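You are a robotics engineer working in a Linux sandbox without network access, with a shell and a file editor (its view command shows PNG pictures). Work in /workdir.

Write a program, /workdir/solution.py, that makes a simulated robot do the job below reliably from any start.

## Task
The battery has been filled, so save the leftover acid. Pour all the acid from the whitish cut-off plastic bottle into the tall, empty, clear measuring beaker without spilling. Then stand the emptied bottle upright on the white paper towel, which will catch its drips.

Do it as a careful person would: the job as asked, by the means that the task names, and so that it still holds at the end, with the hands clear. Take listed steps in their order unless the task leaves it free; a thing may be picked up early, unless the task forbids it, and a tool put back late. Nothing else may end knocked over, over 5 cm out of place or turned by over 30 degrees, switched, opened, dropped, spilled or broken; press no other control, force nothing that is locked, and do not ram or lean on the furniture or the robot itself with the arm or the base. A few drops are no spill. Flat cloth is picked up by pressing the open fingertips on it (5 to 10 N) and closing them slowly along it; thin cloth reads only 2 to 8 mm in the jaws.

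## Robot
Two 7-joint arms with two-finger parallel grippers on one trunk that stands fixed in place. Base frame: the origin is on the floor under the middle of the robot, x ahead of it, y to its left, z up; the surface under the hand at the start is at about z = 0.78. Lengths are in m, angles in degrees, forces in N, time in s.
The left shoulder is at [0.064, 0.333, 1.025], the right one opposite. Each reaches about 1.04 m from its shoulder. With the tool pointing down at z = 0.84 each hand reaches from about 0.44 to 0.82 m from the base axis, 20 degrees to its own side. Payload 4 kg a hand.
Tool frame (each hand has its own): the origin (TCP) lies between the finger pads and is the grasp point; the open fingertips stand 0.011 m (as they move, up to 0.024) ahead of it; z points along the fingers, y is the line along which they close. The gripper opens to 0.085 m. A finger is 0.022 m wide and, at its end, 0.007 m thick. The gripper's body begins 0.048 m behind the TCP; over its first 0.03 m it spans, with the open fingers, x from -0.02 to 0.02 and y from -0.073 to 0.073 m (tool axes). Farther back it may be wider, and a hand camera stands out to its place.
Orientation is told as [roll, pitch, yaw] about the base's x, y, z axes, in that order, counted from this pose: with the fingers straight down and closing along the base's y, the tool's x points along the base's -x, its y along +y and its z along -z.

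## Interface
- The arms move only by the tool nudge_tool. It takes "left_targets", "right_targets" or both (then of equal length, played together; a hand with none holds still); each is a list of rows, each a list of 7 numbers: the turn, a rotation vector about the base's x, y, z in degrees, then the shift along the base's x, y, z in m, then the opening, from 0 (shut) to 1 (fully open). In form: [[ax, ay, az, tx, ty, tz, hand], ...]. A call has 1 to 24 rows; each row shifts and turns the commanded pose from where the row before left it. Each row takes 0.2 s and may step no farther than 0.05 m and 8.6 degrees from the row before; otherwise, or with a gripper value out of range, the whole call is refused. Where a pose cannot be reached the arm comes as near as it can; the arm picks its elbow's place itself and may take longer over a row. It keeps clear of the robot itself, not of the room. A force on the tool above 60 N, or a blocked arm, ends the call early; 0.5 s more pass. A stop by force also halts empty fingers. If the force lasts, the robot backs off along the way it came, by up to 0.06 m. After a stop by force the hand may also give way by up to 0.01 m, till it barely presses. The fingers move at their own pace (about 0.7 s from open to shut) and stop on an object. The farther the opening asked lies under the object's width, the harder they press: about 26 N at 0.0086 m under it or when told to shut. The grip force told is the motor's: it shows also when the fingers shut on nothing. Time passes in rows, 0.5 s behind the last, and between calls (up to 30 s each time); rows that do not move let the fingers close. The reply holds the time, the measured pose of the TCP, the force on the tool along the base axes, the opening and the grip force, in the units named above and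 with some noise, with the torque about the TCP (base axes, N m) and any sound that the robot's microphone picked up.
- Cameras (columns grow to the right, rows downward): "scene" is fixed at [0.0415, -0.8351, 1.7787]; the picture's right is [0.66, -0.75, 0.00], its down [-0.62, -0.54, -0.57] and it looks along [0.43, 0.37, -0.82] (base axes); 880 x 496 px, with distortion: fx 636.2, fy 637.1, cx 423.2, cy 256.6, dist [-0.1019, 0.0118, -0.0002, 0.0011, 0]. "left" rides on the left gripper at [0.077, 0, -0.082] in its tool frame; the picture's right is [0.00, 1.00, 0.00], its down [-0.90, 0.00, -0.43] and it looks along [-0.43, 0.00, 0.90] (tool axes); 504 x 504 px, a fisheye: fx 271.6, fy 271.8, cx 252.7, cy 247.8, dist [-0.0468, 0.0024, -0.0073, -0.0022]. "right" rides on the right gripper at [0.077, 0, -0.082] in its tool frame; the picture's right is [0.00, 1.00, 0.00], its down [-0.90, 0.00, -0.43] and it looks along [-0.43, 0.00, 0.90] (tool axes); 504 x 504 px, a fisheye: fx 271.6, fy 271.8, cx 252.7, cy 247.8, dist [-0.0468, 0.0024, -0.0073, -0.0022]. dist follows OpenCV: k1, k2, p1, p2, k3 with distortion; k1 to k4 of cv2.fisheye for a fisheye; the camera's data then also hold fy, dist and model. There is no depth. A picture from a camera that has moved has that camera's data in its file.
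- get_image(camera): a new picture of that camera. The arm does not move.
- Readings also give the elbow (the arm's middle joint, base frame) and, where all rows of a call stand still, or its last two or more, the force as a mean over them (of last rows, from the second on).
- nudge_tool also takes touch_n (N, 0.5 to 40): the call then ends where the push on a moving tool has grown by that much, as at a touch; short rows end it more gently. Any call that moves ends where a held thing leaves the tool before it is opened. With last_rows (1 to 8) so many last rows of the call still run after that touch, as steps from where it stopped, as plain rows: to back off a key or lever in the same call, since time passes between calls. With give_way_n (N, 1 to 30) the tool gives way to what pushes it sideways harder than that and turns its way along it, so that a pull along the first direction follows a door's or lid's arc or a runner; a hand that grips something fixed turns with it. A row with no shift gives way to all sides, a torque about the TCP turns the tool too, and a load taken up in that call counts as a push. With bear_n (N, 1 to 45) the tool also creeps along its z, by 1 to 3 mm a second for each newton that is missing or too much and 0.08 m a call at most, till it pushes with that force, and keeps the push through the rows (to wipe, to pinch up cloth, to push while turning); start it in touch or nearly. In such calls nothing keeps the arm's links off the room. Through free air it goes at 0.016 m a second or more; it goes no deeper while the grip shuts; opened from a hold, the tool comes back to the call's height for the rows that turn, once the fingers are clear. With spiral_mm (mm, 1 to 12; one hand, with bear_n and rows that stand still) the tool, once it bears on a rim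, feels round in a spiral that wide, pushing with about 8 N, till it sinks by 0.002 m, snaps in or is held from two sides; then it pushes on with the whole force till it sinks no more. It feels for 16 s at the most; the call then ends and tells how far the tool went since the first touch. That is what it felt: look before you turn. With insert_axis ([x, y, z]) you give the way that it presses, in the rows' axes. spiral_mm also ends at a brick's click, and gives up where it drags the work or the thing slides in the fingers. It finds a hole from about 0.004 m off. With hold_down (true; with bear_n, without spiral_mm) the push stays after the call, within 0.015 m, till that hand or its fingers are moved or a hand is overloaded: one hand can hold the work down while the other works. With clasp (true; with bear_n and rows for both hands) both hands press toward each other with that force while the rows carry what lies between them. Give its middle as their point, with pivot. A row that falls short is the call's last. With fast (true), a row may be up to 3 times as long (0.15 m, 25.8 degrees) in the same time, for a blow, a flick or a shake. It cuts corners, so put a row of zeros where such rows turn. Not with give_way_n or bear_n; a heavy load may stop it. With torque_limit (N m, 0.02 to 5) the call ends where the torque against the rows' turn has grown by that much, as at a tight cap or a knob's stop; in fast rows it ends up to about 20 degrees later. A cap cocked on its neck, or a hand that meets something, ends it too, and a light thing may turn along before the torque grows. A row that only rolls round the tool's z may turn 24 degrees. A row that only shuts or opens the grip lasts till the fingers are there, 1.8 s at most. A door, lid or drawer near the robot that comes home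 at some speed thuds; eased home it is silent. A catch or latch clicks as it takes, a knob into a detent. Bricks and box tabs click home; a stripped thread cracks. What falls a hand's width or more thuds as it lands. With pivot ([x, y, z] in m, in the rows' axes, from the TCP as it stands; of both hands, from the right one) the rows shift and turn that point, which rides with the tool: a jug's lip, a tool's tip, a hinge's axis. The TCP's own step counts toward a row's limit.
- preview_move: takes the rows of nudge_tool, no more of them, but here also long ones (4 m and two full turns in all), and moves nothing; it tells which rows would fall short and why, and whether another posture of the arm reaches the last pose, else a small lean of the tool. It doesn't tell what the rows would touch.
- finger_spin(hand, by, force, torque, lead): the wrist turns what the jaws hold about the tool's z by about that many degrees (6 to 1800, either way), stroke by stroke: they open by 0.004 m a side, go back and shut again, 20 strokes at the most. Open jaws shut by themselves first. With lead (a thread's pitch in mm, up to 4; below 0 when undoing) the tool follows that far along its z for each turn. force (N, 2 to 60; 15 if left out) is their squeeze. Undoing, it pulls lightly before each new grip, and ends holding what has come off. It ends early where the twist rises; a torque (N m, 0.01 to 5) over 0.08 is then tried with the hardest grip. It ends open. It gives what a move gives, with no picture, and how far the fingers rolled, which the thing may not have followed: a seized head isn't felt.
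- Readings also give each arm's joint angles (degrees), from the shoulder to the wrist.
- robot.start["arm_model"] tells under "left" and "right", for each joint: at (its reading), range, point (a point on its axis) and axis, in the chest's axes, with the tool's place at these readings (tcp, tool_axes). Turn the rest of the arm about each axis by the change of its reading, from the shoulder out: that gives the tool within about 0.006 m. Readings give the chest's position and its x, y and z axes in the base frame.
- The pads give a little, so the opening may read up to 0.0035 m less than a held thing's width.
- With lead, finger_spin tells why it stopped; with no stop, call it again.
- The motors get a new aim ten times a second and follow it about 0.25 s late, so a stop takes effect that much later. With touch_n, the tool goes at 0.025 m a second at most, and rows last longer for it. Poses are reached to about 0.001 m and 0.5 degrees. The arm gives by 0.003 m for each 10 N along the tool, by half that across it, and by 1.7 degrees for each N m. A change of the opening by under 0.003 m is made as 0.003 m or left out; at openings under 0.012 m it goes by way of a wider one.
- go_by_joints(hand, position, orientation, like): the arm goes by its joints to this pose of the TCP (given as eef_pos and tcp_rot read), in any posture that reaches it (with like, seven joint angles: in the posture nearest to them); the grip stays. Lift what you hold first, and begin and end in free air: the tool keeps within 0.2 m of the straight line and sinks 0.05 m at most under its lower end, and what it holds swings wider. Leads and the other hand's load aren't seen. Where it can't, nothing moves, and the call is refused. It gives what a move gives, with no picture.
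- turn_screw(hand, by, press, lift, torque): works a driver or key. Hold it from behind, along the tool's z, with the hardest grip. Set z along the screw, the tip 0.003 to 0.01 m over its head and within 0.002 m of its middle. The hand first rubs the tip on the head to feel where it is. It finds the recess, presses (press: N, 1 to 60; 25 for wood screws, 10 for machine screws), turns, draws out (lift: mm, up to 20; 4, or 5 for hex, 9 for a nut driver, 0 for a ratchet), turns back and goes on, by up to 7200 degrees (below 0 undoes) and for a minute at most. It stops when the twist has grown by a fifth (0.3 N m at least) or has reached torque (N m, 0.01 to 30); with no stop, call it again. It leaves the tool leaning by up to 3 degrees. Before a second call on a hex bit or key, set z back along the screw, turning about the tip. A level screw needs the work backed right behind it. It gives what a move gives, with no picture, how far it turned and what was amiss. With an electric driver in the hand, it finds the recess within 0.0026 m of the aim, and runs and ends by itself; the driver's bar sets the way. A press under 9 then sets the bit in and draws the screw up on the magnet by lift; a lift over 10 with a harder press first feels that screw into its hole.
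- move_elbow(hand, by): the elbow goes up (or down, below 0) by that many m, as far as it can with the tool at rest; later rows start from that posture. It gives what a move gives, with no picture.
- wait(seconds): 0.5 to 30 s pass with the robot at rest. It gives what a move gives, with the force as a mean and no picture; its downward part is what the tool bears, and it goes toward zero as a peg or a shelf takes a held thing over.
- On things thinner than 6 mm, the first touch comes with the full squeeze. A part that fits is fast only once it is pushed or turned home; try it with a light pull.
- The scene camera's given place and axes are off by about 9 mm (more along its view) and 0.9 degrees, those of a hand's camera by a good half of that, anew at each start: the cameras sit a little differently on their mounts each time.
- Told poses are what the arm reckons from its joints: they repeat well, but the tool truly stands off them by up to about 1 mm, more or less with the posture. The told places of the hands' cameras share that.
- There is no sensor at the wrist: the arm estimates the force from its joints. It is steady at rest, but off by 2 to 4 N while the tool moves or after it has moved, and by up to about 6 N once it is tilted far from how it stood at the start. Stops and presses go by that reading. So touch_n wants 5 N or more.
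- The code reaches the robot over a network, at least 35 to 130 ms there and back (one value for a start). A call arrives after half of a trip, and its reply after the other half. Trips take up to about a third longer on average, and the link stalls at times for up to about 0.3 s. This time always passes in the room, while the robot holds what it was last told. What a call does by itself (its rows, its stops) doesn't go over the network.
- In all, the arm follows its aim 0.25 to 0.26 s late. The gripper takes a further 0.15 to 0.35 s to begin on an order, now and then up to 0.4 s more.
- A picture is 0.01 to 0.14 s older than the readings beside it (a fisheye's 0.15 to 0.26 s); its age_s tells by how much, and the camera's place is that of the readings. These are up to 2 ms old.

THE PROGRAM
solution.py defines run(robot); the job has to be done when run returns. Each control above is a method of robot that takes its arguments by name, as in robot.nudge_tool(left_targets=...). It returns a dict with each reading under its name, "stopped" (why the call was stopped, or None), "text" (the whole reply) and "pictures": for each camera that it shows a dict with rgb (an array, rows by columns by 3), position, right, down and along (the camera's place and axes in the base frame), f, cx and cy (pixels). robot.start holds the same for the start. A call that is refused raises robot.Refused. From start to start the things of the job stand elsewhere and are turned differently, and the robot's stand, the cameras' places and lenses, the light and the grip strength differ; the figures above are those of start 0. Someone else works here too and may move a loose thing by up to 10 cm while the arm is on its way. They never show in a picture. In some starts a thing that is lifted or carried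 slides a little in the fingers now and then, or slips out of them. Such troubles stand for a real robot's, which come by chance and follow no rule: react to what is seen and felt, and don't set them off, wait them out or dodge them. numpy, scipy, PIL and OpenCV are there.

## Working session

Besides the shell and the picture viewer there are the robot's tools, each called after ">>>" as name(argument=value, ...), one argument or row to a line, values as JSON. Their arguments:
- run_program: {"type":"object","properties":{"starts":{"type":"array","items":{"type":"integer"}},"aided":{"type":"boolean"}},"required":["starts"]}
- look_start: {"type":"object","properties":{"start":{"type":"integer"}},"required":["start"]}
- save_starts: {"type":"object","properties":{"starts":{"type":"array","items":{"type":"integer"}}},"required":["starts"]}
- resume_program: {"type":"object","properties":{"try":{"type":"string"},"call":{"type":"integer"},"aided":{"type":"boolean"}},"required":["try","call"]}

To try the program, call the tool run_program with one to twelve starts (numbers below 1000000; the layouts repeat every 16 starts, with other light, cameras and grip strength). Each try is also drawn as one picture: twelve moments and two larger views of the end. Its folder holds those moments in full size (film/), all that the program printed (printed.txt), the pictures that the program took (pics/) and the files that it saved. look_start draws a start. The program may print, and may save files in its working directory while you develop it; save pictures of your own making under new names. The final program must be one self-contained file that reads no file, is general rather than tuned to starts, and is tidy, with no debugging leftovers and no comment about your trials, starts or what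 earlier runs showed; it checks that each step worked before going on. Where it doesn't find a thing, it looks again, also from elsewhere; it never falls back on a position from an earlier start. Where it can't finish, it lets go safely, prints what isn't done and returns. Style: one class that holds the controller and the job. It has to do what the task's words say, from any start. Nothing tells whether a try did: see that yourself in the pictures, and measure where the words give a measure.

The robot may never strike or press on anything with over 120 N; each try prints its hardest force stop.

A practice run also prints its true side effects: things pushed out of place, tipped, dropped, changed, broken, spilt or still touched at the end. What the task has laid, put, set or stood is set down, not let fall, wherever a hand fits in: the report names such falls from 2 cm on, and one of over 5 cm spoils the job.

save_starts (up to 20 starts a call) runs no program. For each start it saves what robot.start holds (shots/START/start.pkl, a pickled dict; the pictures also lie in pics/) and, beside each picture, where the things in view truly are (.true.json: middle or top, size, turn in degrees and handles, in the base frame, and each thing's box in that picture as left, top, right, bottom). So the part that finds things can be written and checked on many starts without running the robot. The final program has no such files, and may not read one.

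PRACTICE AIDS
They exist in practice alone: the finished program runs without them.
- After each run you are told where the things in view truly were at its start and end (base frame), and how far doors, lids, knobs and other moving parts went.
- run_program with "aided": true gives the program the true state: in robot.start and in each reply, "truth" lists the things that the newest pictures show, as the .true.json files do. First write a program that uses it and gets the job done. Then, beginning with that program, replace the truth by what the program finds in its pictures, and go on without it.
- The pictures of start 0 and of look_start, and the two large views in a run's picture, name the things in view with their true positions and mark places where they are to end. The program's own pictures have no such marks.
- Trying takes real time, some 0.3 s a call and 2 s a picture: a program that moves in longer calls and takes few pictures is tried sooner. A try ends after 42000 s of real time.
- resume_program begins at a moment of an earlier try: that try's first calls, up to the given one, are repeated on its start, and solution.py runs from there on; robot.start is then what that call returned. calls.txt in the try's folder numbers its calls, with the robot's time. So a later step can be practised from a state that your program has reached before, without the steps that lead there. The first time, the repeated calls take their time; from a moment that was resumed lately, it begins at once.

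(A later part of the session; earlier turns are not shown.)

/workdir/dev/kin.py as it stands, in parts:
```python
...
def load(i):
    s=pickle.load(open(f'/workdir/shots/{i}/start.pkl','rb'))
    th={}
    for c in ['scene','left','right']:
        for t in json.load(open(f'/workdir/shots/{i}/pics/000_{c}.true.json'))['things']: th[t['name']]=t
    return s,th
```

```bash
cd /workdir; ls runs; cut -c1-260 runs/005_start7/printed.txt; cut -c1-260 runs/005_start13/printed.txt; ls runs/005_start7
```

```text
002_start3
003_start3
004_start0
004_start1
004_start13
004_start7
005_start13
005_start7
  !! 2.5 None ['left hand out of reach, approached as far as the arm can: row 9 (row 9: joint 6 at its end (1 is at the shoulder); short by 0.01 m and 1.0 degrees)']
  SHORT 0.05274049677430051 5.964569741725666
s1 6.9 [0.3997, -0.3601, 1.1196] w 0.0853 0.0 q [  -1.    4.    4.   89.   -0.   87. -130.] elb 1.445
s1 6.9 [0.3997, -0.3601, 1.1196] w 0.0853 0.0 q [  -1.    4.    4.   89.   -0.   87. -130.] elb 1.445
s1 6.9 [0.3997, -0.3601, 1.1196] w 0.0853 0.0 q [  -1.    4.    4.   89.   -0.   87. -130.] elb 1.445
s2 10.0 [0.4197, -0.5802, 1.1004] w 0.0853 0.1 q [-30.  17.   7.  76.  -2.  87. -43.] elb 1.426
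s3 12.7 [0.38, -0.4595, 1.0603] w 0.0853 0.1 q [  22.   11.   13.  106.   36.   80. -120.] elb 1.438
top0 16.8 [0.2953, -0.2705, 0.9804] w 0.0853 0.0 q [ 28.  -4.  12. 124.   2.  61. -20.] elb 1.4441
MOVED top1 18.5 rubber cell cap [0.717, -0.285, 0.784] [0.718, -0.266, 0.784] -90.0 -90.0
top1 18.5 [0.2945, -0.2713, 0.9299] w 0.0853 0.1 q [ 27.   0.  13. 131.  -0.  49. -18.] elb 1.446
MOVED topgrasp 25.3 rubber cell cap [0.718, -0.266, 0.784] [0.717, -0.285, 0.784] -90.0 -90.0
MOVED topgrasp 25.3 rubber cell cap [0.717, -0.285, 0.784] [0.718, -0.266, 0.784] -90.0 -90.0
MOVED topgrasp 25.3 rubber cell cap [0.718, -0.266, 0.784] [0.72, -0.252, 0.784] -90.0 -90.0
MOVED topgrasp 25.3 rubber cell cap [0.72, -0.252, 0.784] [0.725, -0.231, 0.784] -90.0 -90.0
topgrasp 25.3 [0.2962, -0.2711, 0.8769] w 0.0679 24.1 q [ 25.   8.  13. 136.  -3.  36. -14.] elb 1.4412
MOVED turned 31.4 rubber cell cap [0.725, -0.231, 0.784] [0.717, -0.285, 0.784] -90.0 -90.0
MOVED turned 31.4 rubber cell cap [0.717, -0.285, 0.784] [0.718, -0.266, 0.784] -90.0 -90.0
MOVED turned 31.4 rubber cell cap [0.718, -0.266, 0.784] [0.72, -0.252, 0.784] -90.0 -90.0
MOVED turned 31.4 rubber cell cap [0.72, -0.252, 0.784] [0.725, -0.231, 0.784] -90.0 -90.0
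turned 31.4 [0.2961, -0.2715, 0.8819] w 0.0679 23.7 q [ 34.   7.  23. 136.  -5.  37. -92.] elb 1.442
{'name': 'cut-off plastic bottle', 'centre': [0.296, -0.271, 0.847], 'size': [0.098, 0.072, 0.125], 'yaw': 95.0, 'tilt': 0, 'foot_top_z': [0.784, 0.91]}
MOVED top2 37.1 cut-off plastic bottle [0.296, -0.271, 0.847] [0.295, -0.27, 0.843] 95.0 95.0
top2 37.1 [0.2946, -0.2716, 0.9808] w 0.0853 0.1 q [  36.   -5.   21.  124.    2.   61. -102.] elb 1.4439
  plan side [(-85.0, 6)]
side0 39.7 [0.2901, -0.21, 0.9798] w 0.0853 0.1 q [  62.   20.    7.  111.   23.   82. -149.] elb 1.4208
side1 42.2 [0.2844, -0.1528, 0.8705] w 0.0853 0.1 q [  76.   62.   14.   92.   21.   96. -158.] elb 1.2239
MOVED side2 43.8 rubber cell cap [0.725, -0.231, 0.784] [0.718, -0.266, 0.784] -90.0 -90.0
MOVED side2 43.8 rubber cell cap [0.718, -0.266, 0.784] [0.72, -0.252, 0.784] -90.0 -90.0
MOVED side2 43.8 rubber cell cap [0.72, -0.252, 0.784] [0.725, -0.231, 0.784] -90.0 -90.0
MOVED side2 43.8 rubber cell cap [0.725, -0.231, 0.784] [0.717, -0.285, 0.784] -90.0 -90.0
side2 43.8 [0.2887, -0.1934, 0.8417] w 0.0853 0.1 q [  74.   63.   15.   98.   22.   88. -160.] elb 1.2121
MOVED grasped 50.3 rubber cell cap [0.717, -0.285, 0.784] [0.718, -0.266, 0.784] -90.0 -90.0
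MOVED grasped 50.3 rubber cell cap [0.718, -0.266, 0.784] [0.72, -0.252, 0.784] -90.0 -90.0
MOVED grasped 50.3 rubber cell cap [0.72, -0.252, 0.784] [0.725, -0.231, 0.784] -90.0 -90.0
grasped 50.3 [0.294, -0.258, 0.8426] w 0.0676 19.4 q [  75.   62.   20.  110.   23.   76. -159.] elb 1.2191
MOVED lifted 52.0 rubber cell cap [0.725, -0.231, 0.784] [0.717, -0.285, 0.784] -90.0 -90.0
MOVED lifted 52.0 rubber cell cap [0.717, -0.285, 0.784] [0.718, -0.266, 0.784] -90.0 -90.0
MOVED lifted 52.0 rubber cell cap [0.718, -0.266, 0.784] [0.72, -0.252, 0.784] -90.0 -90.0
MOVED lifted 52.0 rubber cell cap [0.72, -0.252, 0.784] [0.725, -0.231, 0.784] -90.0 -90.0
lifted 52.0 [0.2942, -0.2577, 0.8569] w 0.0676 19.0 q [  75.   60.   21.  110.   24.   77. -158.] elb 1.2321
{'name': 'cut-off plastic bottle', 'centre': [0.295, -0.27, 0.857], 'size': [0.098, 0.072, 0.125], 'yaw': 95.0, 'tilt': 0, 'foot_top_z': [0.794, 0.919]}
MOVED lifted 52.0 rubber cell cap [0.725, -0.231, 0.784] [0.717, -0.285, 0.784] -90.0 -90.0
MOVED lifted 52.0 rubber cell cap [0.717, -0.285, 0.784] [0.718, -0.266, 0.784] -90.0 -90.0
MOVED lifted 52.0 rubber cell cap [0.718, -0.266, 0.784] [0.72, -0.252, 0.784] -90.0 -90.0
MOVED lifted 52.0 rubber cell cap [0.72, -0.252, 0.784] [0.725, -0.231, 0.784] -90.0 -90.0
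lifted 52.0 [0.2942, -0.2577, 0.8569] w 0.0676 19.0 q [  75.   60.   21.  110.   24.   77. -158.] elb 1.2321
  plan pour [(-114, 14), (-122, 13), (-106, 13), (-130, 12), (-98, 11), (-90, 9), (-82, 5), (-74, 0), (-66, -4)]
MOVED aim 56.6 rubber cell cap [0.725, -0.231, 0.784] [0.717, -0.285, 0.784] -90.0 -90.0
MOVED aim 56.6 rubber cell cap [0.717, -0.285, 0.784] [0.718, -0.266, 0.784] -90.0 -90.0
MOVED aim 56.6 rubber cell cap [0.718, -0.266, 0.784] [0.72, -0.252, 0.784] -90.0 -90.0
MOVED aim 56.6 rubber cell cap [0.72, -0.252, 0.784] [0.725, -0.231, 0.784] -90.0 -90.0
aim 56.6 [0.3162, -0.2834, 0.9191] w 0.0676 19.2 q [  55.   36.   28.  108.   13.   78. -147.] elb 1.365
MOVED aim 56.6 rubber cell cap [0.725, -0.231, 0.784] [0.717, -0.285, 0.784] -90.0 -90.0
MOVED aim 56.6 rubber cell cap [0.717, -0.285, 0.784] [0.718, -0.266, 0.784] -90.0 -90.0
MOVED aim 56.6 rubber cell cap [0.718, -0.266, 0.784] [0.72, -0.252, 0.784] -90.0 -90.0
MOVED aim 56.6 rubber cell cap [0.72, -0.252, 0.784] [0.725, -0.231, 0.784] -90.0 -90.0
aim 56.6 [0.3162, -0.2834, 0.9191] w 0.0676 19.2 q [  55.   36.   28.  108.   13.   78. -147.] elb 1.365
pour36 60.2 [0.277, -0.3728, 0.956] w 0.0676 18.6 q [  51.   17.   33.  123.   21.   71. -143.] elb 1.426
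pour46 62.9 [0.2771, -0.3705, 0.9534] w 0.0676 18.8 q [  48.    9.   33.  125.   19.   66. -139.] elb 1.4391
    {'name': 'cut-off plastic bottle', 'centre': [0.274, -0.378, 0.945], 'size': [0.098, 0.072, 0.125], 'yaw': 65.0, 'tilt': 46, 'foot_top_z': [0.866, 1.023]}
pour66 67.5 [0.2748, -0.3769, 0.9615] w 0.0676 19.9 q [  41.   -6.   39.  129.   14.   60. -124.] elb 1.4439
    {'name': 'cut-off plastic bottle', 'centre': [0.273, -0.381, 0.951], 'size': [0.098, 0.072, 0.125], 'yaw': 66.0, 'tilt': 66, 'foot_top_z': [0.88, 1.021]}
pour86 72.2 [0.2699, -0.3898, 0.9705] w 0.0676 18.5 q [ 38. -17.  56. 130.   4.  58. -99.] elb 1.4288
    {'name': 'cut-off plastic bottle', 'centre': [0.27, -0.391, 0.958], 'size': [0.098, 0.072, 0.125], 'yaw': 62.0, 'tilt': 86, 'foot_top_z': [0.905, 1.012]}
pour108 77.3 [0.2583, -0.4146, 0.9885] w 0.0676 17.9 q [ 46. -33.  80. 127.   0.  64. -83.] elb 1.3809
    {'name': 'cut-off plastic bottle', 'centre': [0.26, -0.411, 0.977], 'size': [0.098, 0.072, 0.125], 'yaw': -113.0, 'tilt': 107, 'foot_top_z': [0.911, 1.042]}
drained 81.0 [0.2584, -0.4145, 0.9884] w 0.0676 17.3 q [ 46. -33.  80. 127.   0.  64. -83.] elb 1.3813
drained 81.0 [0.2584, -0.4145, 0.9884] w 0.0676 17.3 q [ 46. -33.  80. 127.   0.  64. -83.] elb 1.3813
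MOVED aim2 87.8 rubber cell cap [0.725, -0.231, 0.784] [0.717, -0.285, 0.784] -90.0 -90.0
MOVED aim2 87.8 rubber cell cap [0.717, -0.285, 0.784] [0.718, -0.266, 0.784] -90.0 -90.0
MOVED aim2 87.8 rubber cell cap [0.718, -0.266, 0.784] [0.72, -0.252, 0.784] -90.0 -90.0
MOVED aim2 87.8 rubber cell cap [0.72, -0.252, 0.784] [0.725, -0.231, 0.784] -90.0 -90.0
aim2 87.8 [0.3156, -0.2839, 0.919] w 0.0676 17.1 q [  53.   35.   25.  108.   14.   78. -149.] elb 1.368
  plan place [(-50, 18), (-40, 16), (-60, 14), (-30, 10), (-70, 5), (-20, 2), (-80, -4), (-90, -15), (-100, -32)]
MOVED hover 92.0 rubber cell cap [0.725, -0.231, 0.784] [0.72, -0.252, 0.784] -90.0 -90.0
MOVED hover 92.0 rubber cell cap [0.72, -0.252, 0.784] [0.718, -0.266, 0.784] -90.0 -90.0
hover 92.0 [0.3233, -0.0709, 0.8625] w 0.0676 17.6 q [  91.   61.   14.   96.   39.   84. -155.] elb 1.225
MOVED hover 92.0 rubber cell cap [0.718, -0.266, 0.784] [0.725, -0.231, 0.784] -90.0 -90.0
MOVED hover 92.0 rubber cell cap [0.725, -0.231, 0.784] [0.72, -0.252, 0.784] -90.0 -90.0
MOVED hover 92.0 rubber cell cap [0.72, -0.252, 0.784] [0.718, -0.266, 0.784] -90.0 -90.0
hover 92.0 [0.3233, -0.0709, 0.8625] w 0.0676 17.6 q [  91.   61.   14.   96.   39.   84. -155.] elb 1.225
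MOVED hover 92.0 rubber cell cap [0.718, -0.266, 0.784] [0.725, -0.231, 0.784] -90.0 -90.0
MOVED hover 92.0 rubber cell cap [0.725, -0.231, 0.784] [0.72, -0.252, 0.784] -90.0 -90.0
MOVED hover 92.0 rubber cell cap [0.72, -0.252, 0.784] [0.718, -0.266, 0.784] -90.0 -90.0
hover 92.0 [0.3233, -0.0709, 0.8625] w 0.0676 17.6 q [  91.   61.   14.   96.   39.   84. -155.] elb 1.225
    {'name': 'cut-off plastic bottle', 'centre': [0.331, -0.08, 0.863], 'size': [0.098, 0.072, 0.125], 'yaw': 130.0, 'tilt': 0, 'foot_top_z': [0.8, 0.926]}
  !! 95.5 stopped in row 13 (right hand): the force on the tool changed by as much as was asked; the commanded pose now lies on the row's line, as far along as the tool got ["stopped in row 13 (right hand): the force on the tool changed by as much as was asked
[ 0.3222 -0.0711  0.8429] [1.0, 0.9, -0.4]
MOVED back 99.2 cut-off plastic bottle [0.331, -0.08, 0.863] [0.331, -0.08, 0.843] 130.0 131.0
back 99.2 [0.2707, -0.0092, 0.8429] w 0.0853 0.1 q [  95.   67.   12.   82.   34.   94. -152.] elb 1.188
end0 101.9 [0.2926, -0.0341, 0.9997] w 0.0853 0.1 q [  77.   22.    7.   96.   24.   79. -128.] elb 1.415
end1 104.2 [0.3297, -0.0795, 1.0304] w 0.0853 0.0 q [ 51.   9.  10.  99.  -2.  71. -90.] elb 1.4401
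end2 107.1 [0.2414, -0.3814, 1.0397] w 0.0853 0.0 q [  34.  -18.   23.  122.   16.   79. -116.] elb 1.4261
  !! 4.3 None ['left hand out of reach, approached as far as the arm can: row 11 (row 11: joint 6 at its end (1 is at the shoulder); short by 0.01 m and 2.0 degrees)']
  SHORT 0.0512562191348523 6.270259192687348
s1 20.2 [0.3995, -0.3598, 1.12] w 0.0852 0.0 q [   1.    3.    6.   89.   -0.   87. -129.] elb 1.445
s1 20.2 [0.3995, -0.3598, 1.12] w 0.0852 0.0 q [   1.    3.    6.   89.   -0.   87. -129.] elb 1.445
s1 20.2 [0.3995, -0.3598, 1.12] w 0.0852 0.0 q [   1.    3.    6.   89.   -0.   87. -129.] elb 1.445
s2 23.4 [0.4205, -0.5804, 1.1001] w 0.0852 0.2 q [-30.  17.   8.  76.  -2.  87. -43.] elb 1.4259
s3 26.3 [0.3805, -0.4595, 1.0606] w 0.0852 0.0 q [  22.   11.   14.  106.   36.   80. -120.] elb 1.4381
  plan side [(-98.0, 16)]
MOVED side0 28.7 rubber cell cap [0.768, -0.366, 0.784] [0.767, -0.385, 0.784] -90.0 -90.0
MOVED side0 28.7 rubber cell cap [0.767, -0.385, 0.784] [0.77, -0.352, 0.784] -90.0 -90.0
MOVED side0 28.7 rubber cell cap [0.77, -0.352, 0.784] [0.775, -0.331, 0.784] -90.0 -90.0
side0 28.7 [0.4197, -0.3341, 0.9787] w 0.0852 0.0 q [  32.   26.    8.  101.   30.   79. -135.] elb 1.4031
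MOVED side1 31.1 rubber cell cap [0.775, -0.331, 0.784] [0.77, -0.352, 0.784] -90.0 -90.0
MOVED side1 31.1 rubber cell cap [0.77, -0.352, 0.784] [0.775, -0.331, 0.784] -90.0 -90.0
MOVED side1 31.1 rubber cell cap [0.775, -0.331, 0.784] [0.768, -0.366, 0.784] -90.0 -90.0
MOVED side1 31.1 rubber cell cap [0.768, -0.366, 0.784] [0.779, -0.317, 0.784] -90.0 -90.0
MOVED side1 31.1 rubber cell cap [0.779, -0.317, 0.784] [0.767, -0.385, 0.784] -90.0 -90.0
MOVED side1 31.1 rubber cell cap [0.767, -0.385, 0.784] [0.788, -0.303, 0.784] -90.0 -90.0
side1 31.1 [0.4274, -0.277, 0.871] w 0.0852 0.1 q [  48.   63.   12.   86.   34.   94. -152.] elb 1.2162
MOVED side2 32.8 rubber cell cap [0.788, -0.303, 0.784] [0.768, -0.366, 0.784] -90.0 -90.0
MOVED side2 32.8 rubber cell cap [0.768, -0.366, 0.784] [0.77, -0.352, 0.784] -90.0 -90.0
MOVED side2 32.8 rubber cell cap [0.77, -0.352, 0.784] [0.767, -0.385, 0.784] -90.0 -90.0
MOVED side2 32.8 rubber cell cap [0.767, -0.385, 0.784] [0.775, -0.331, 0.784] -90.0 -90.0
side2 32.8 [0.4216, -0.3186, 0.842] w 0.0852 0.1 q [  45.   64.   13.   92.   36.   87. -156.] elb 1.205
MOVED grasped 39.6 rubber cell cap [0.775, -0.331, 0.784] [0.767, -0.385, 0.784] -90.0 -90.0
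MOVED grasped 39.6 rubber cell cap [0.767, -0.385, 0.784] [0.768, -0.366, 0.784] -90.0 -90.0
MOVED grasped 39.6 rubber cell cap [0.768, -0.366, 0.784] [0.77, -0.352, 0.784] -90.0 -90.0
MOVED grasped 39.6 rubber cell cap [0.77, -0.352, 0.784] [0.775, -0.331, 0.784] -90.0 -90.0
grasped 39.6 [0.4125, -0.3819, 0.8424] w 0.068 18.1 q [  42.   63.   15.  102.   40.   78. -158.] elb 1.217
MOVED lifted 41.3 rubber cell cap [0.775, -0.331, 0.784] [0.767, -0.385, 0.784] -90.0 -90.0
MOVED lifted 41.3 rubber cell cap [0.767, -0.385, 0.784] [0.768, -0.366, 0.784] -90.0 -90.0
MOVED lifted 41.3 rubber cell cap [0.768, -0.366, 0.784] [0.77, -0.352, 0.784] -90.0 -90.0
MOVED lifted 41.3 rubber cell cap [0.77, -0.352, 0.784] [0.775, -0.331, 0.784] -90.0 -90.0
lifted 41.3 [0.4124, -0.3819, 0.857] w 0.068 18.3 q [  42.   61.   16.  102.   40.   78. -157.] elb 1.2289
{'name': 'cut-off plastic bottle', 'centre': [0.411, -0.395, 0.857], 'size': [0.098, 0.072, 0.125], 'yaw': 82.0, 'tilt': 0, 'foot_top_z': [0.794, 0.919]}
MOVED lifted 41.3 rubber cell cap [0.775, -0.331, 0.784] [0.767, -0.385, 0.784] -90.0 -90.0
MOVED lifted 41.3 rubber cell cap [0.767, -0.385, 0.784] [0.768, -0.366, 0.784] -90.0 -90.0
MOVED lifted 41.3 rubber cell cap [0.768, -0.366, 0.784] [0.77, -0.352, 0.784] -90.0 -90.0
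MOVED lifted 41.3 rubber cell cap [0.77, -0.352, 0.784] [0.775, -0.331, 0.784] -90.0 -90.0
lifted 41.3 [0.4124, -0.3819, 0.857] w 0.068 18.3 q [  42.   61.   16.  102.   40.   78. -157.] elb 1.2289
  plan pour [(-114, 18), (-122, 18), (-106, 18), (-98, 18), (-130, 17), (-90, 14), (-82, 9), (-74, 3), (-66, -2)]
MOVED aim 45.4 rubber cell cap [0.775, -0.331, 0.784] [0.768, -0.366, 0.784] -90.0 -90.0
MOVED aim 45.4 rubber cell cap [0.768, -0.366, 0.784] [0.77, -0.352, 0.784] -90.0 -90.0
MOVED aim 45.4 rubber cell cap [0.77, -0.352, 0.784] [0.775, -0.331, 0.784] -90.0 -90.0
MOVED aim 45.4 rubber cell cap [0.775, -0.331, 0.784] [0.767, -0.385, 0.784] -90.0 -90.0
aim 45.4 [0.3619, -0.2916, 0.9191] w 0.068 18.4 q [  38.   37.   10.  101.   21.   83. -153.] elb 1.3602
MOVED aim 45.4 rubber cell cap [0.767, -0.385, 0.784] [0.768, -0.366, 0.784] -90.0 -90.0
MOVED aim 45.4 rubber cell cap [0.768, -0.366, 0.784] [0.77, -0.352, 0.784] -90.0 -90.0
MOVED aim 45.4 rubber cell cap [0.77, -0.352, 0.784] [0.775, -0.331, 0.784] -90.0 -90.0
MOVED aim 45.4 rubber cell cap [0.775, -0.331, 0.784] [0.767, -0.385, 0.784] -90.0 -90.0
aim 45.4 [0.3619, -0.2916, 0.9191] w 0.068 18.4 q [  38.   37.   10.  101.   21.   83. -153.] elb 1.3602
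pour36 49.2 [0.3237, -0.3803, 0.9553] w 0.068 18.1 q [  30.   20.   13.  116.   25.   74. -144.] elb 1.42
pour46 51.9 [0.3228, -0.3787, 0.9548] w 0.068 18.4 q [  27.   13.   14.  118.   22.   68. -139.] elb 1.4341
    {'name': 'cut-off plastic bottle', 'centre': [0.32, -0.387, 0.946], 'size': [0.098, 0.072, 0.125], 'yaw': 67.0, 'tilt': 46, 'foot_top_z': [0.867, 1.025]}
pour66 56.6 [0.3217, -0.3843, 0.9618] w 0.068 17.6 q [  15.    2.   18.  122.    9.   59. -116.] elb 1.4451
    {'name': 'cut-off plastic bottle', 'centre': [0.319, -0.389, 0.95], 'size': [0.098, 0.072, 0.125], 'yaw': 67.0, 'tilt': 66, 'foot_top_z': [0.88, 1.021]}
pour86 61.4 [0.3149, -0.3979, 0.9701] w 0.068 16.8 q [  3.  -2.  30. 124. -12.  58. -80.] elb 1.4459
    {'name': 'cut-off plastic bottle', 'centre': [0.314, -0.399, 0.957], 'size': [0.098, 0.072, 0.125], 'yaw': 66.0, 'tilt': 86, 'foot_top_z': [0.904, 1.011]}
pour108 66.5 [0.3047, -0.4215, 0.9877] w 0.068 16.9 q [-15.   8.  44. 122. -33.  76. -38.] elb 1.441
    {'name': 'cut-off plastic bottle', 'centre': [0.306, -0.418, 0.976], 'size': [0.098, 0.072, 0.125], 'yaw': -115.0, 'tilt': 108, 'foot_top_z': [0.91, 1.042]}
drained 70.2 [0.3047, -0.4213, 0.9878] w 0.068 16.6 q [-15.   8.  44. 122. -33.  76. -38.] elb 1.441
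drained 70.2 [0.3047, -0.4213, 0.9878] w 0.068 16.6 q [-15.   8.  44. 122. -33.  76. -38.] elb 1.441
MOVED aim2 77.0 rubber cell cap [0.767, -0.385, 0.784] [0.768, -0.366, 0.784] -90.0 -90.0
MOVED aim2 77.0 rubber cell cap [0.768, -0.366, 0.784] [0.77, -0.352, 0.784] -90.0 -90.0
MOVED aim2 77.0 rubber cell cap [0.77, -0.352, 0.784] [0.775, -0.331, 0.784] -90.0 -90.0
MOVED aim2 77.0 rubber cell cap [0.775, -0.331, 0.784] [0.767, -0.385, 0.784] -90.0 -90.0
aim2 77.0 [0.3626, -0.2918, 0.9188] w 0.068 16.9 q [  38.   37.   10.  101.   21.   82. -152.] elb 1.3622
  plan place [(-70, 14), (-80, 11), (-60, 10), (-50, 5), (-90, 3), (-40, -2), (-100, -5), (-30, -12), (-20, -25)]
MOVED hover 80.8 rubber cell cap [0.767, -0.385, 0.784] [0.779, -0.317, 0.784] -90.0 -90.0
MOVED hover 80.8 rubber cell cap [0.779, -0.317, 0.784] [0.775, -0.331, 0.784] -90.0 -90.0
MOVED hover 80.8 rubber cell cap [0.775, -0.331, 0.784] [0.788, -0.303, 0.784] -90.0 -90.0
MOVED hover 80.8 rubber cell cap [0.788, -0.303, 0.784] [0.77, -0.352, 0.784] -90.0 -90.0
MOVED hover 80.8 rubber cell cap [0.77, -0.352, 0.784] [0.768, -0.366, 0.784] -90.0 -90.0
hover 80.8 [0.3751, -0.1688, 0.8617] w 0.068 16.8 q [  67.   61.    5.   96.   42.   89. -162.] elb 1.2291
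MOVED hover 80.8 rubber cell cap [0.768, -0.366, 0.784] [0.779, -0.317, 0.784] -90.0 -90.0
MOVED hover 80.8 rubber cell cap [0.779, -0.317, 0.784] [0.775, -0.331, 0.784] -90.0 -90.0
MOVED hover 80.8 rubber cell cap [0.775, -0.331, 0.784] [0.788, -0.303, 0.784] -90.0 -90.0
MOVED hover 80.8 rubber cell cap [0.788, -0.303, 0.784] [0.77, -0.352, 0.784] -90.0 -90.0
MOVED hover 80.8 rubber cell cap [0.77, -0.352, 0.784] [0.768, -0.366, 0.784] -90.0 -90.0
hover 80.8 [0.3751, -0.1688, 0.8617] w 0.068 16.8 q [  67.   61.    5.   96.   42.   89. -162.] elb 1.2291
MOVED hover 80.8 rubber cell cap [0.768, -0.366, 0.784] [0.779, -0.317, 0.784] -90.0 -90.0
MOVED hover 80.8 rubber cell cap [0.779, -0.317, 0.784] [0.775, -0.331, 0.784] -90.0 -90.0
MOVED hover 80.8 rubber cell cap [0.775, -0.331, 0.784] [0.788, -0.303, 0.784] -90.0 -90.0
MOVED hover 80.8 rubber cell cap [0.788, -0.303, 0.784] [0.77, -0.352, 0.784] -90.0 -90.0
MOVED hover 80.8 rubber cell cap [0.77, -0.352, 0.784] [0.768, -0.366, 0.784] -90.0 -90.0
hover 80.8 [0.3751, -0.1688, 0.8617] w 0.068 16.8 q [  67.   61.    5.   96.   42.   89. -162.] elb 1.2291
    {'name': 'cut-off plastic bottle', 'centre': [0.38, -0.181, 0.862], 'size': [0.098, 0.072, 0.125], 'yaw': 110.0, 'tilt': 0, 'foot_top_z': [0.799, 0.925]}
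  !! 84.3 stopped in row 13 (right hand): the force on the tool changed by as much as was asked; the commanded pose now lies on the row's line, as far along as the tool got ["stopped in row 13 (right hand): the force on the tool changed by as much as was asked
[ 0.3756 -0.1687  0.8431] [-0.4, 0.3, 0.3]
MOVED back 88.3 cut-off plastic bottle [0.38, -0.181, 0.862] [0.381, -0.18, 0.843] 110.0 107.0
back 88.3 [0.3488, -0.0933, 0.8429] w 0.0852 0.0 q [  74.   67.    7.   82.   35.   97. -156.] elb 1.189
end0 91.0 [0.3587, -0.1235, 1.0003] w 0.0852 0.1 q [  56.   21.    1.   97.   24.   81. -133.] elb 1.417
end1 93.3 [0.3802, -0.1801, 1.0304] w 0.0852 0.0 q [ 30.   7.   6. 102.  -0.  71. -94.] elb 1.4421
end2 95.9 [0.2876, -0.3886, 1.0396] w 0.0852 0.1 q [  17.   -9.   16.  117.   12.   75. -105.] elb 1.4399
calls.txt
film
film.png
log.pkl
pics
printed.txt
solution.py
```

```bash
cd /workdir/dev; cat > logm.py <<'E'
import pickle,sys,numpy as np
from PIL import Image,ImageDraw
def sheet(items,out,n=5,scale=0.75,gamma=0.8):
    ims=[]
    for tag,rgb in items:
        i=Image.fromarray((255*(np.asarray(rgb)/255.)**gamma).astype('uint8')); i=i.resize((int(i.width*scale),int(i.height*scale)),Image.BICUBIC)
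        ImageDraw.Draw(i).text((3,3),tag,fill=(255,255,0)); ims.append(i)
    w=max(i.width for i in ims);h=max(i.height for i in ims)
    M=Image.new('RGB',(w*n,h*((len(ims)+n-1)//n)))
    for j,i in enumerate(ims): M.paste(i,((j%n)*w,(j//n)*h))
    M.save(out)
if __name__=='__main__':
    L=pickle.load(open(f'/workdir/runs/{sys.argv[1]}/log.pkl','rb'))
    sheet([(e['tag']+' '+e['cam'],e['pic']['rgb']) for e in L if e['cam']!='scene'],'/workdir/pics/m1.png',6,0.62)
E
python3 logm.py 005_start7
```

```text
(no output)
```

View /workdir/pics/m1.png

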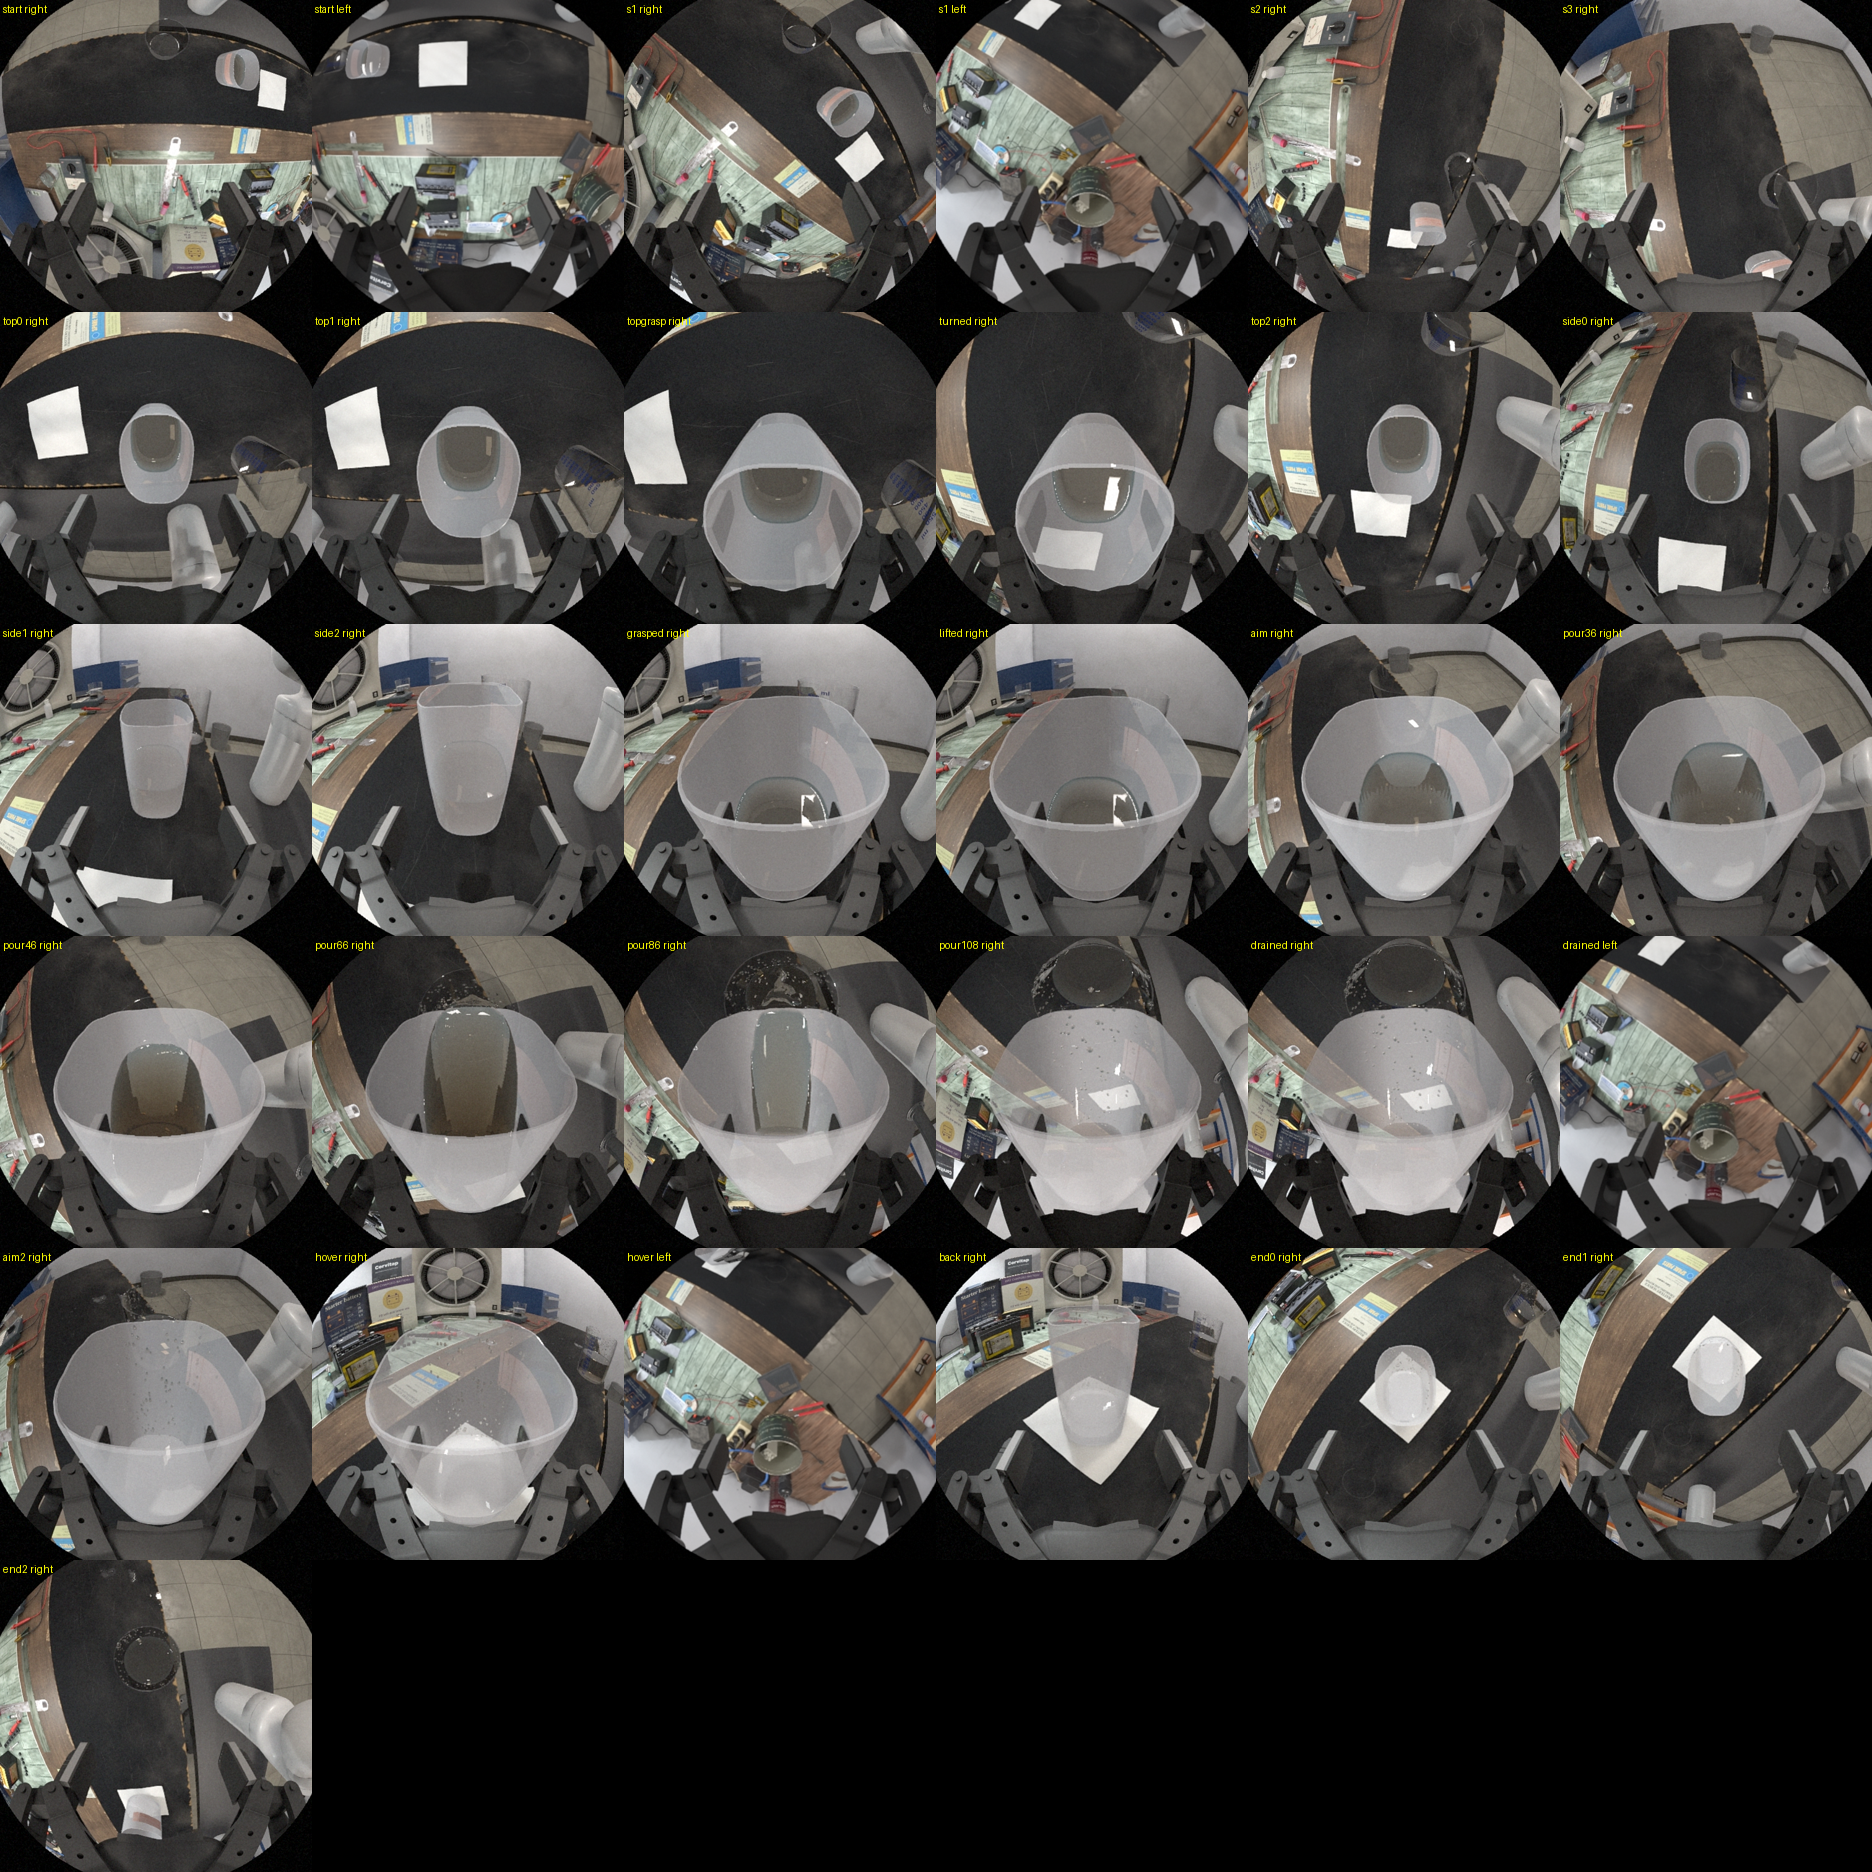

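```bash
cd /workdir/dev; python3 -c "
from logm import *
it=[]
for r in ('005_start7','005_start13'):
    L=pickle.load(open(f'/workdir/runs/{r}/log.pkl','rb'))
    for t,b in (('end2',(100,0,400,250)),('aim',(100,0,400,250)),('pour46',(100,0,400,250))):
        e=[e for e in L if e['tag']==t and e['cam']=='right'][0]; it.append((r+t,e['pic']['rgb'][b[1]:b[3],b[0]:b[2]]))
sheet(it,'../pics/m1.png',3,2,0.6)
"
```

```text
(no output)
```

View /workdir/pics/m1.png

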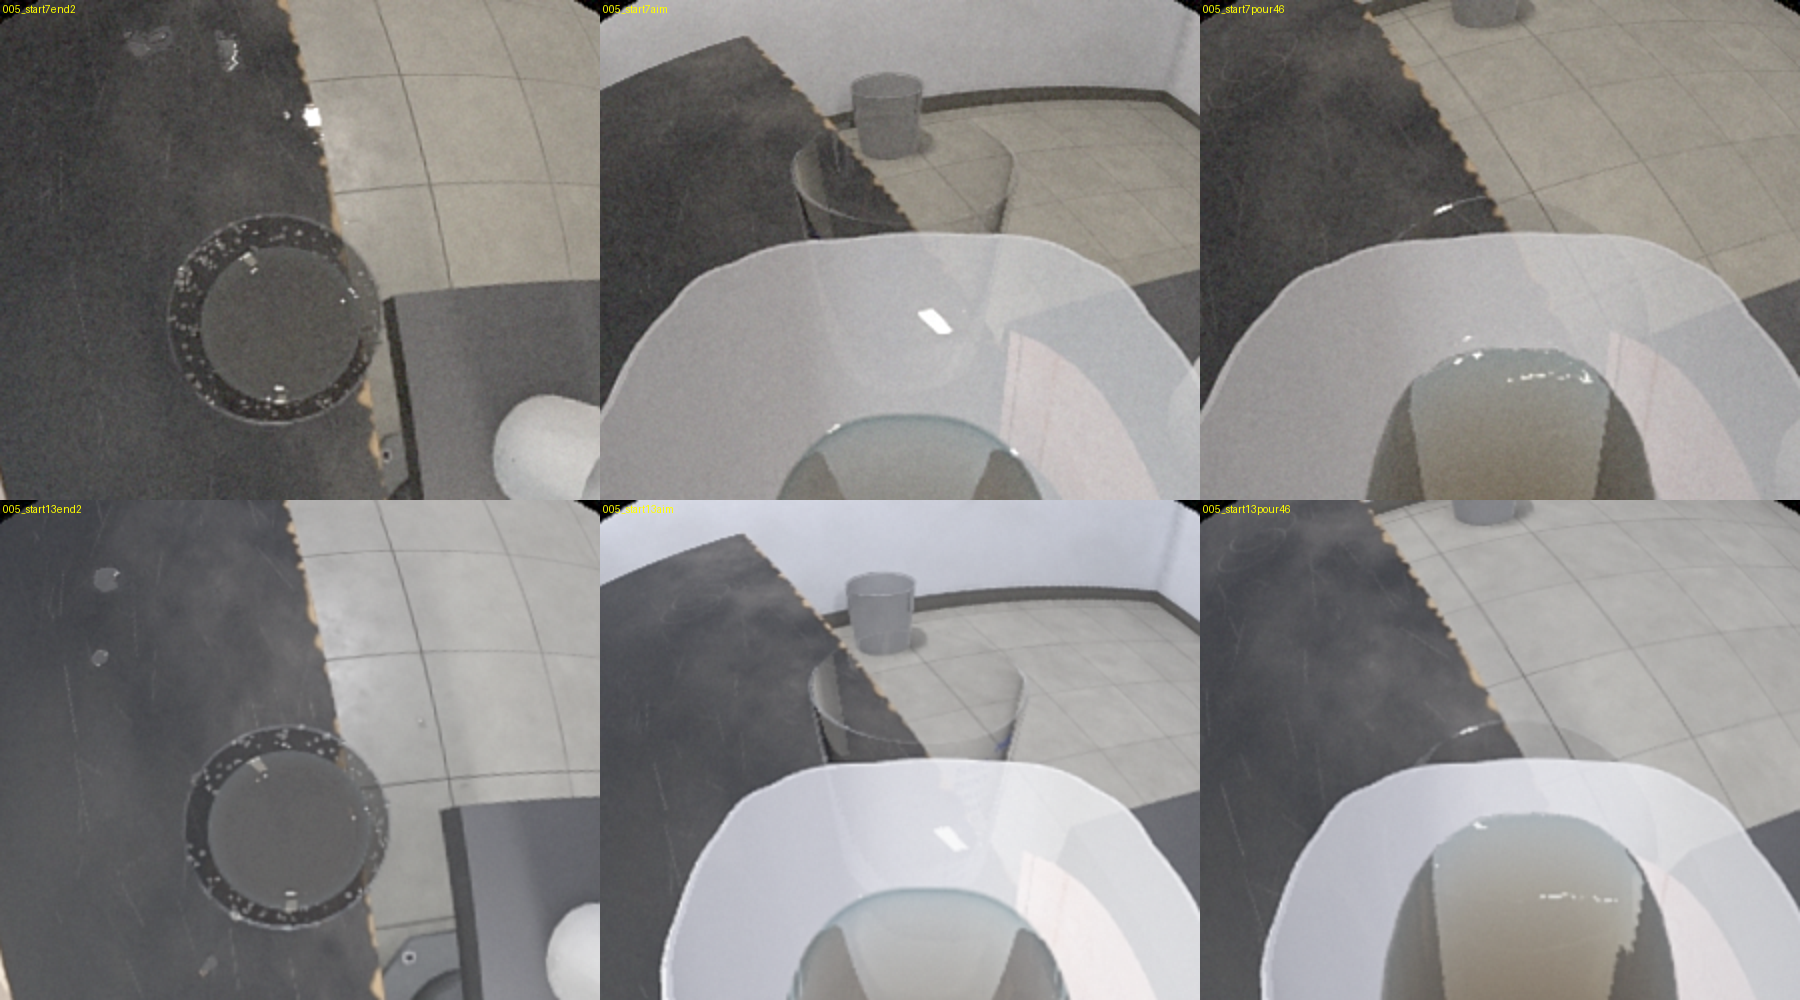

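```bash
cd /workdir/dev; python3 -c "
from logm import *
it=[]
for r in ('005_start7','005_start13'):
    L=pickle.load(open(f'/workdir/runs/{r}/log.pkl','rb'))
    for t in ('pour66','pour86','pour108'):
        b=(120,0,390,170)
        e=[e for e in L if e['tag']==t and e['cam']=='right'][0]; it.append((r+t,e['pic']['rgb'][b[1]:b[3],b[0]:b[2]]))
for f in ('036','039','045'):
    it.append((f,np.array(Image.open(f'../runs/003_start3/pics/{f}_right.png').convert('RGB'))[0:170,120:390]))
sheet(it,'../pics/m1.png',3,2.2,0.6)
a=np.array(Image.open('../runs/003_start3/pics/054_scene.png').convert('RGB'))
sheet([('003',a[230:,380:])],'../pics/m2.png',1,2.2,0.6)
"
```

```text
(no output)
```

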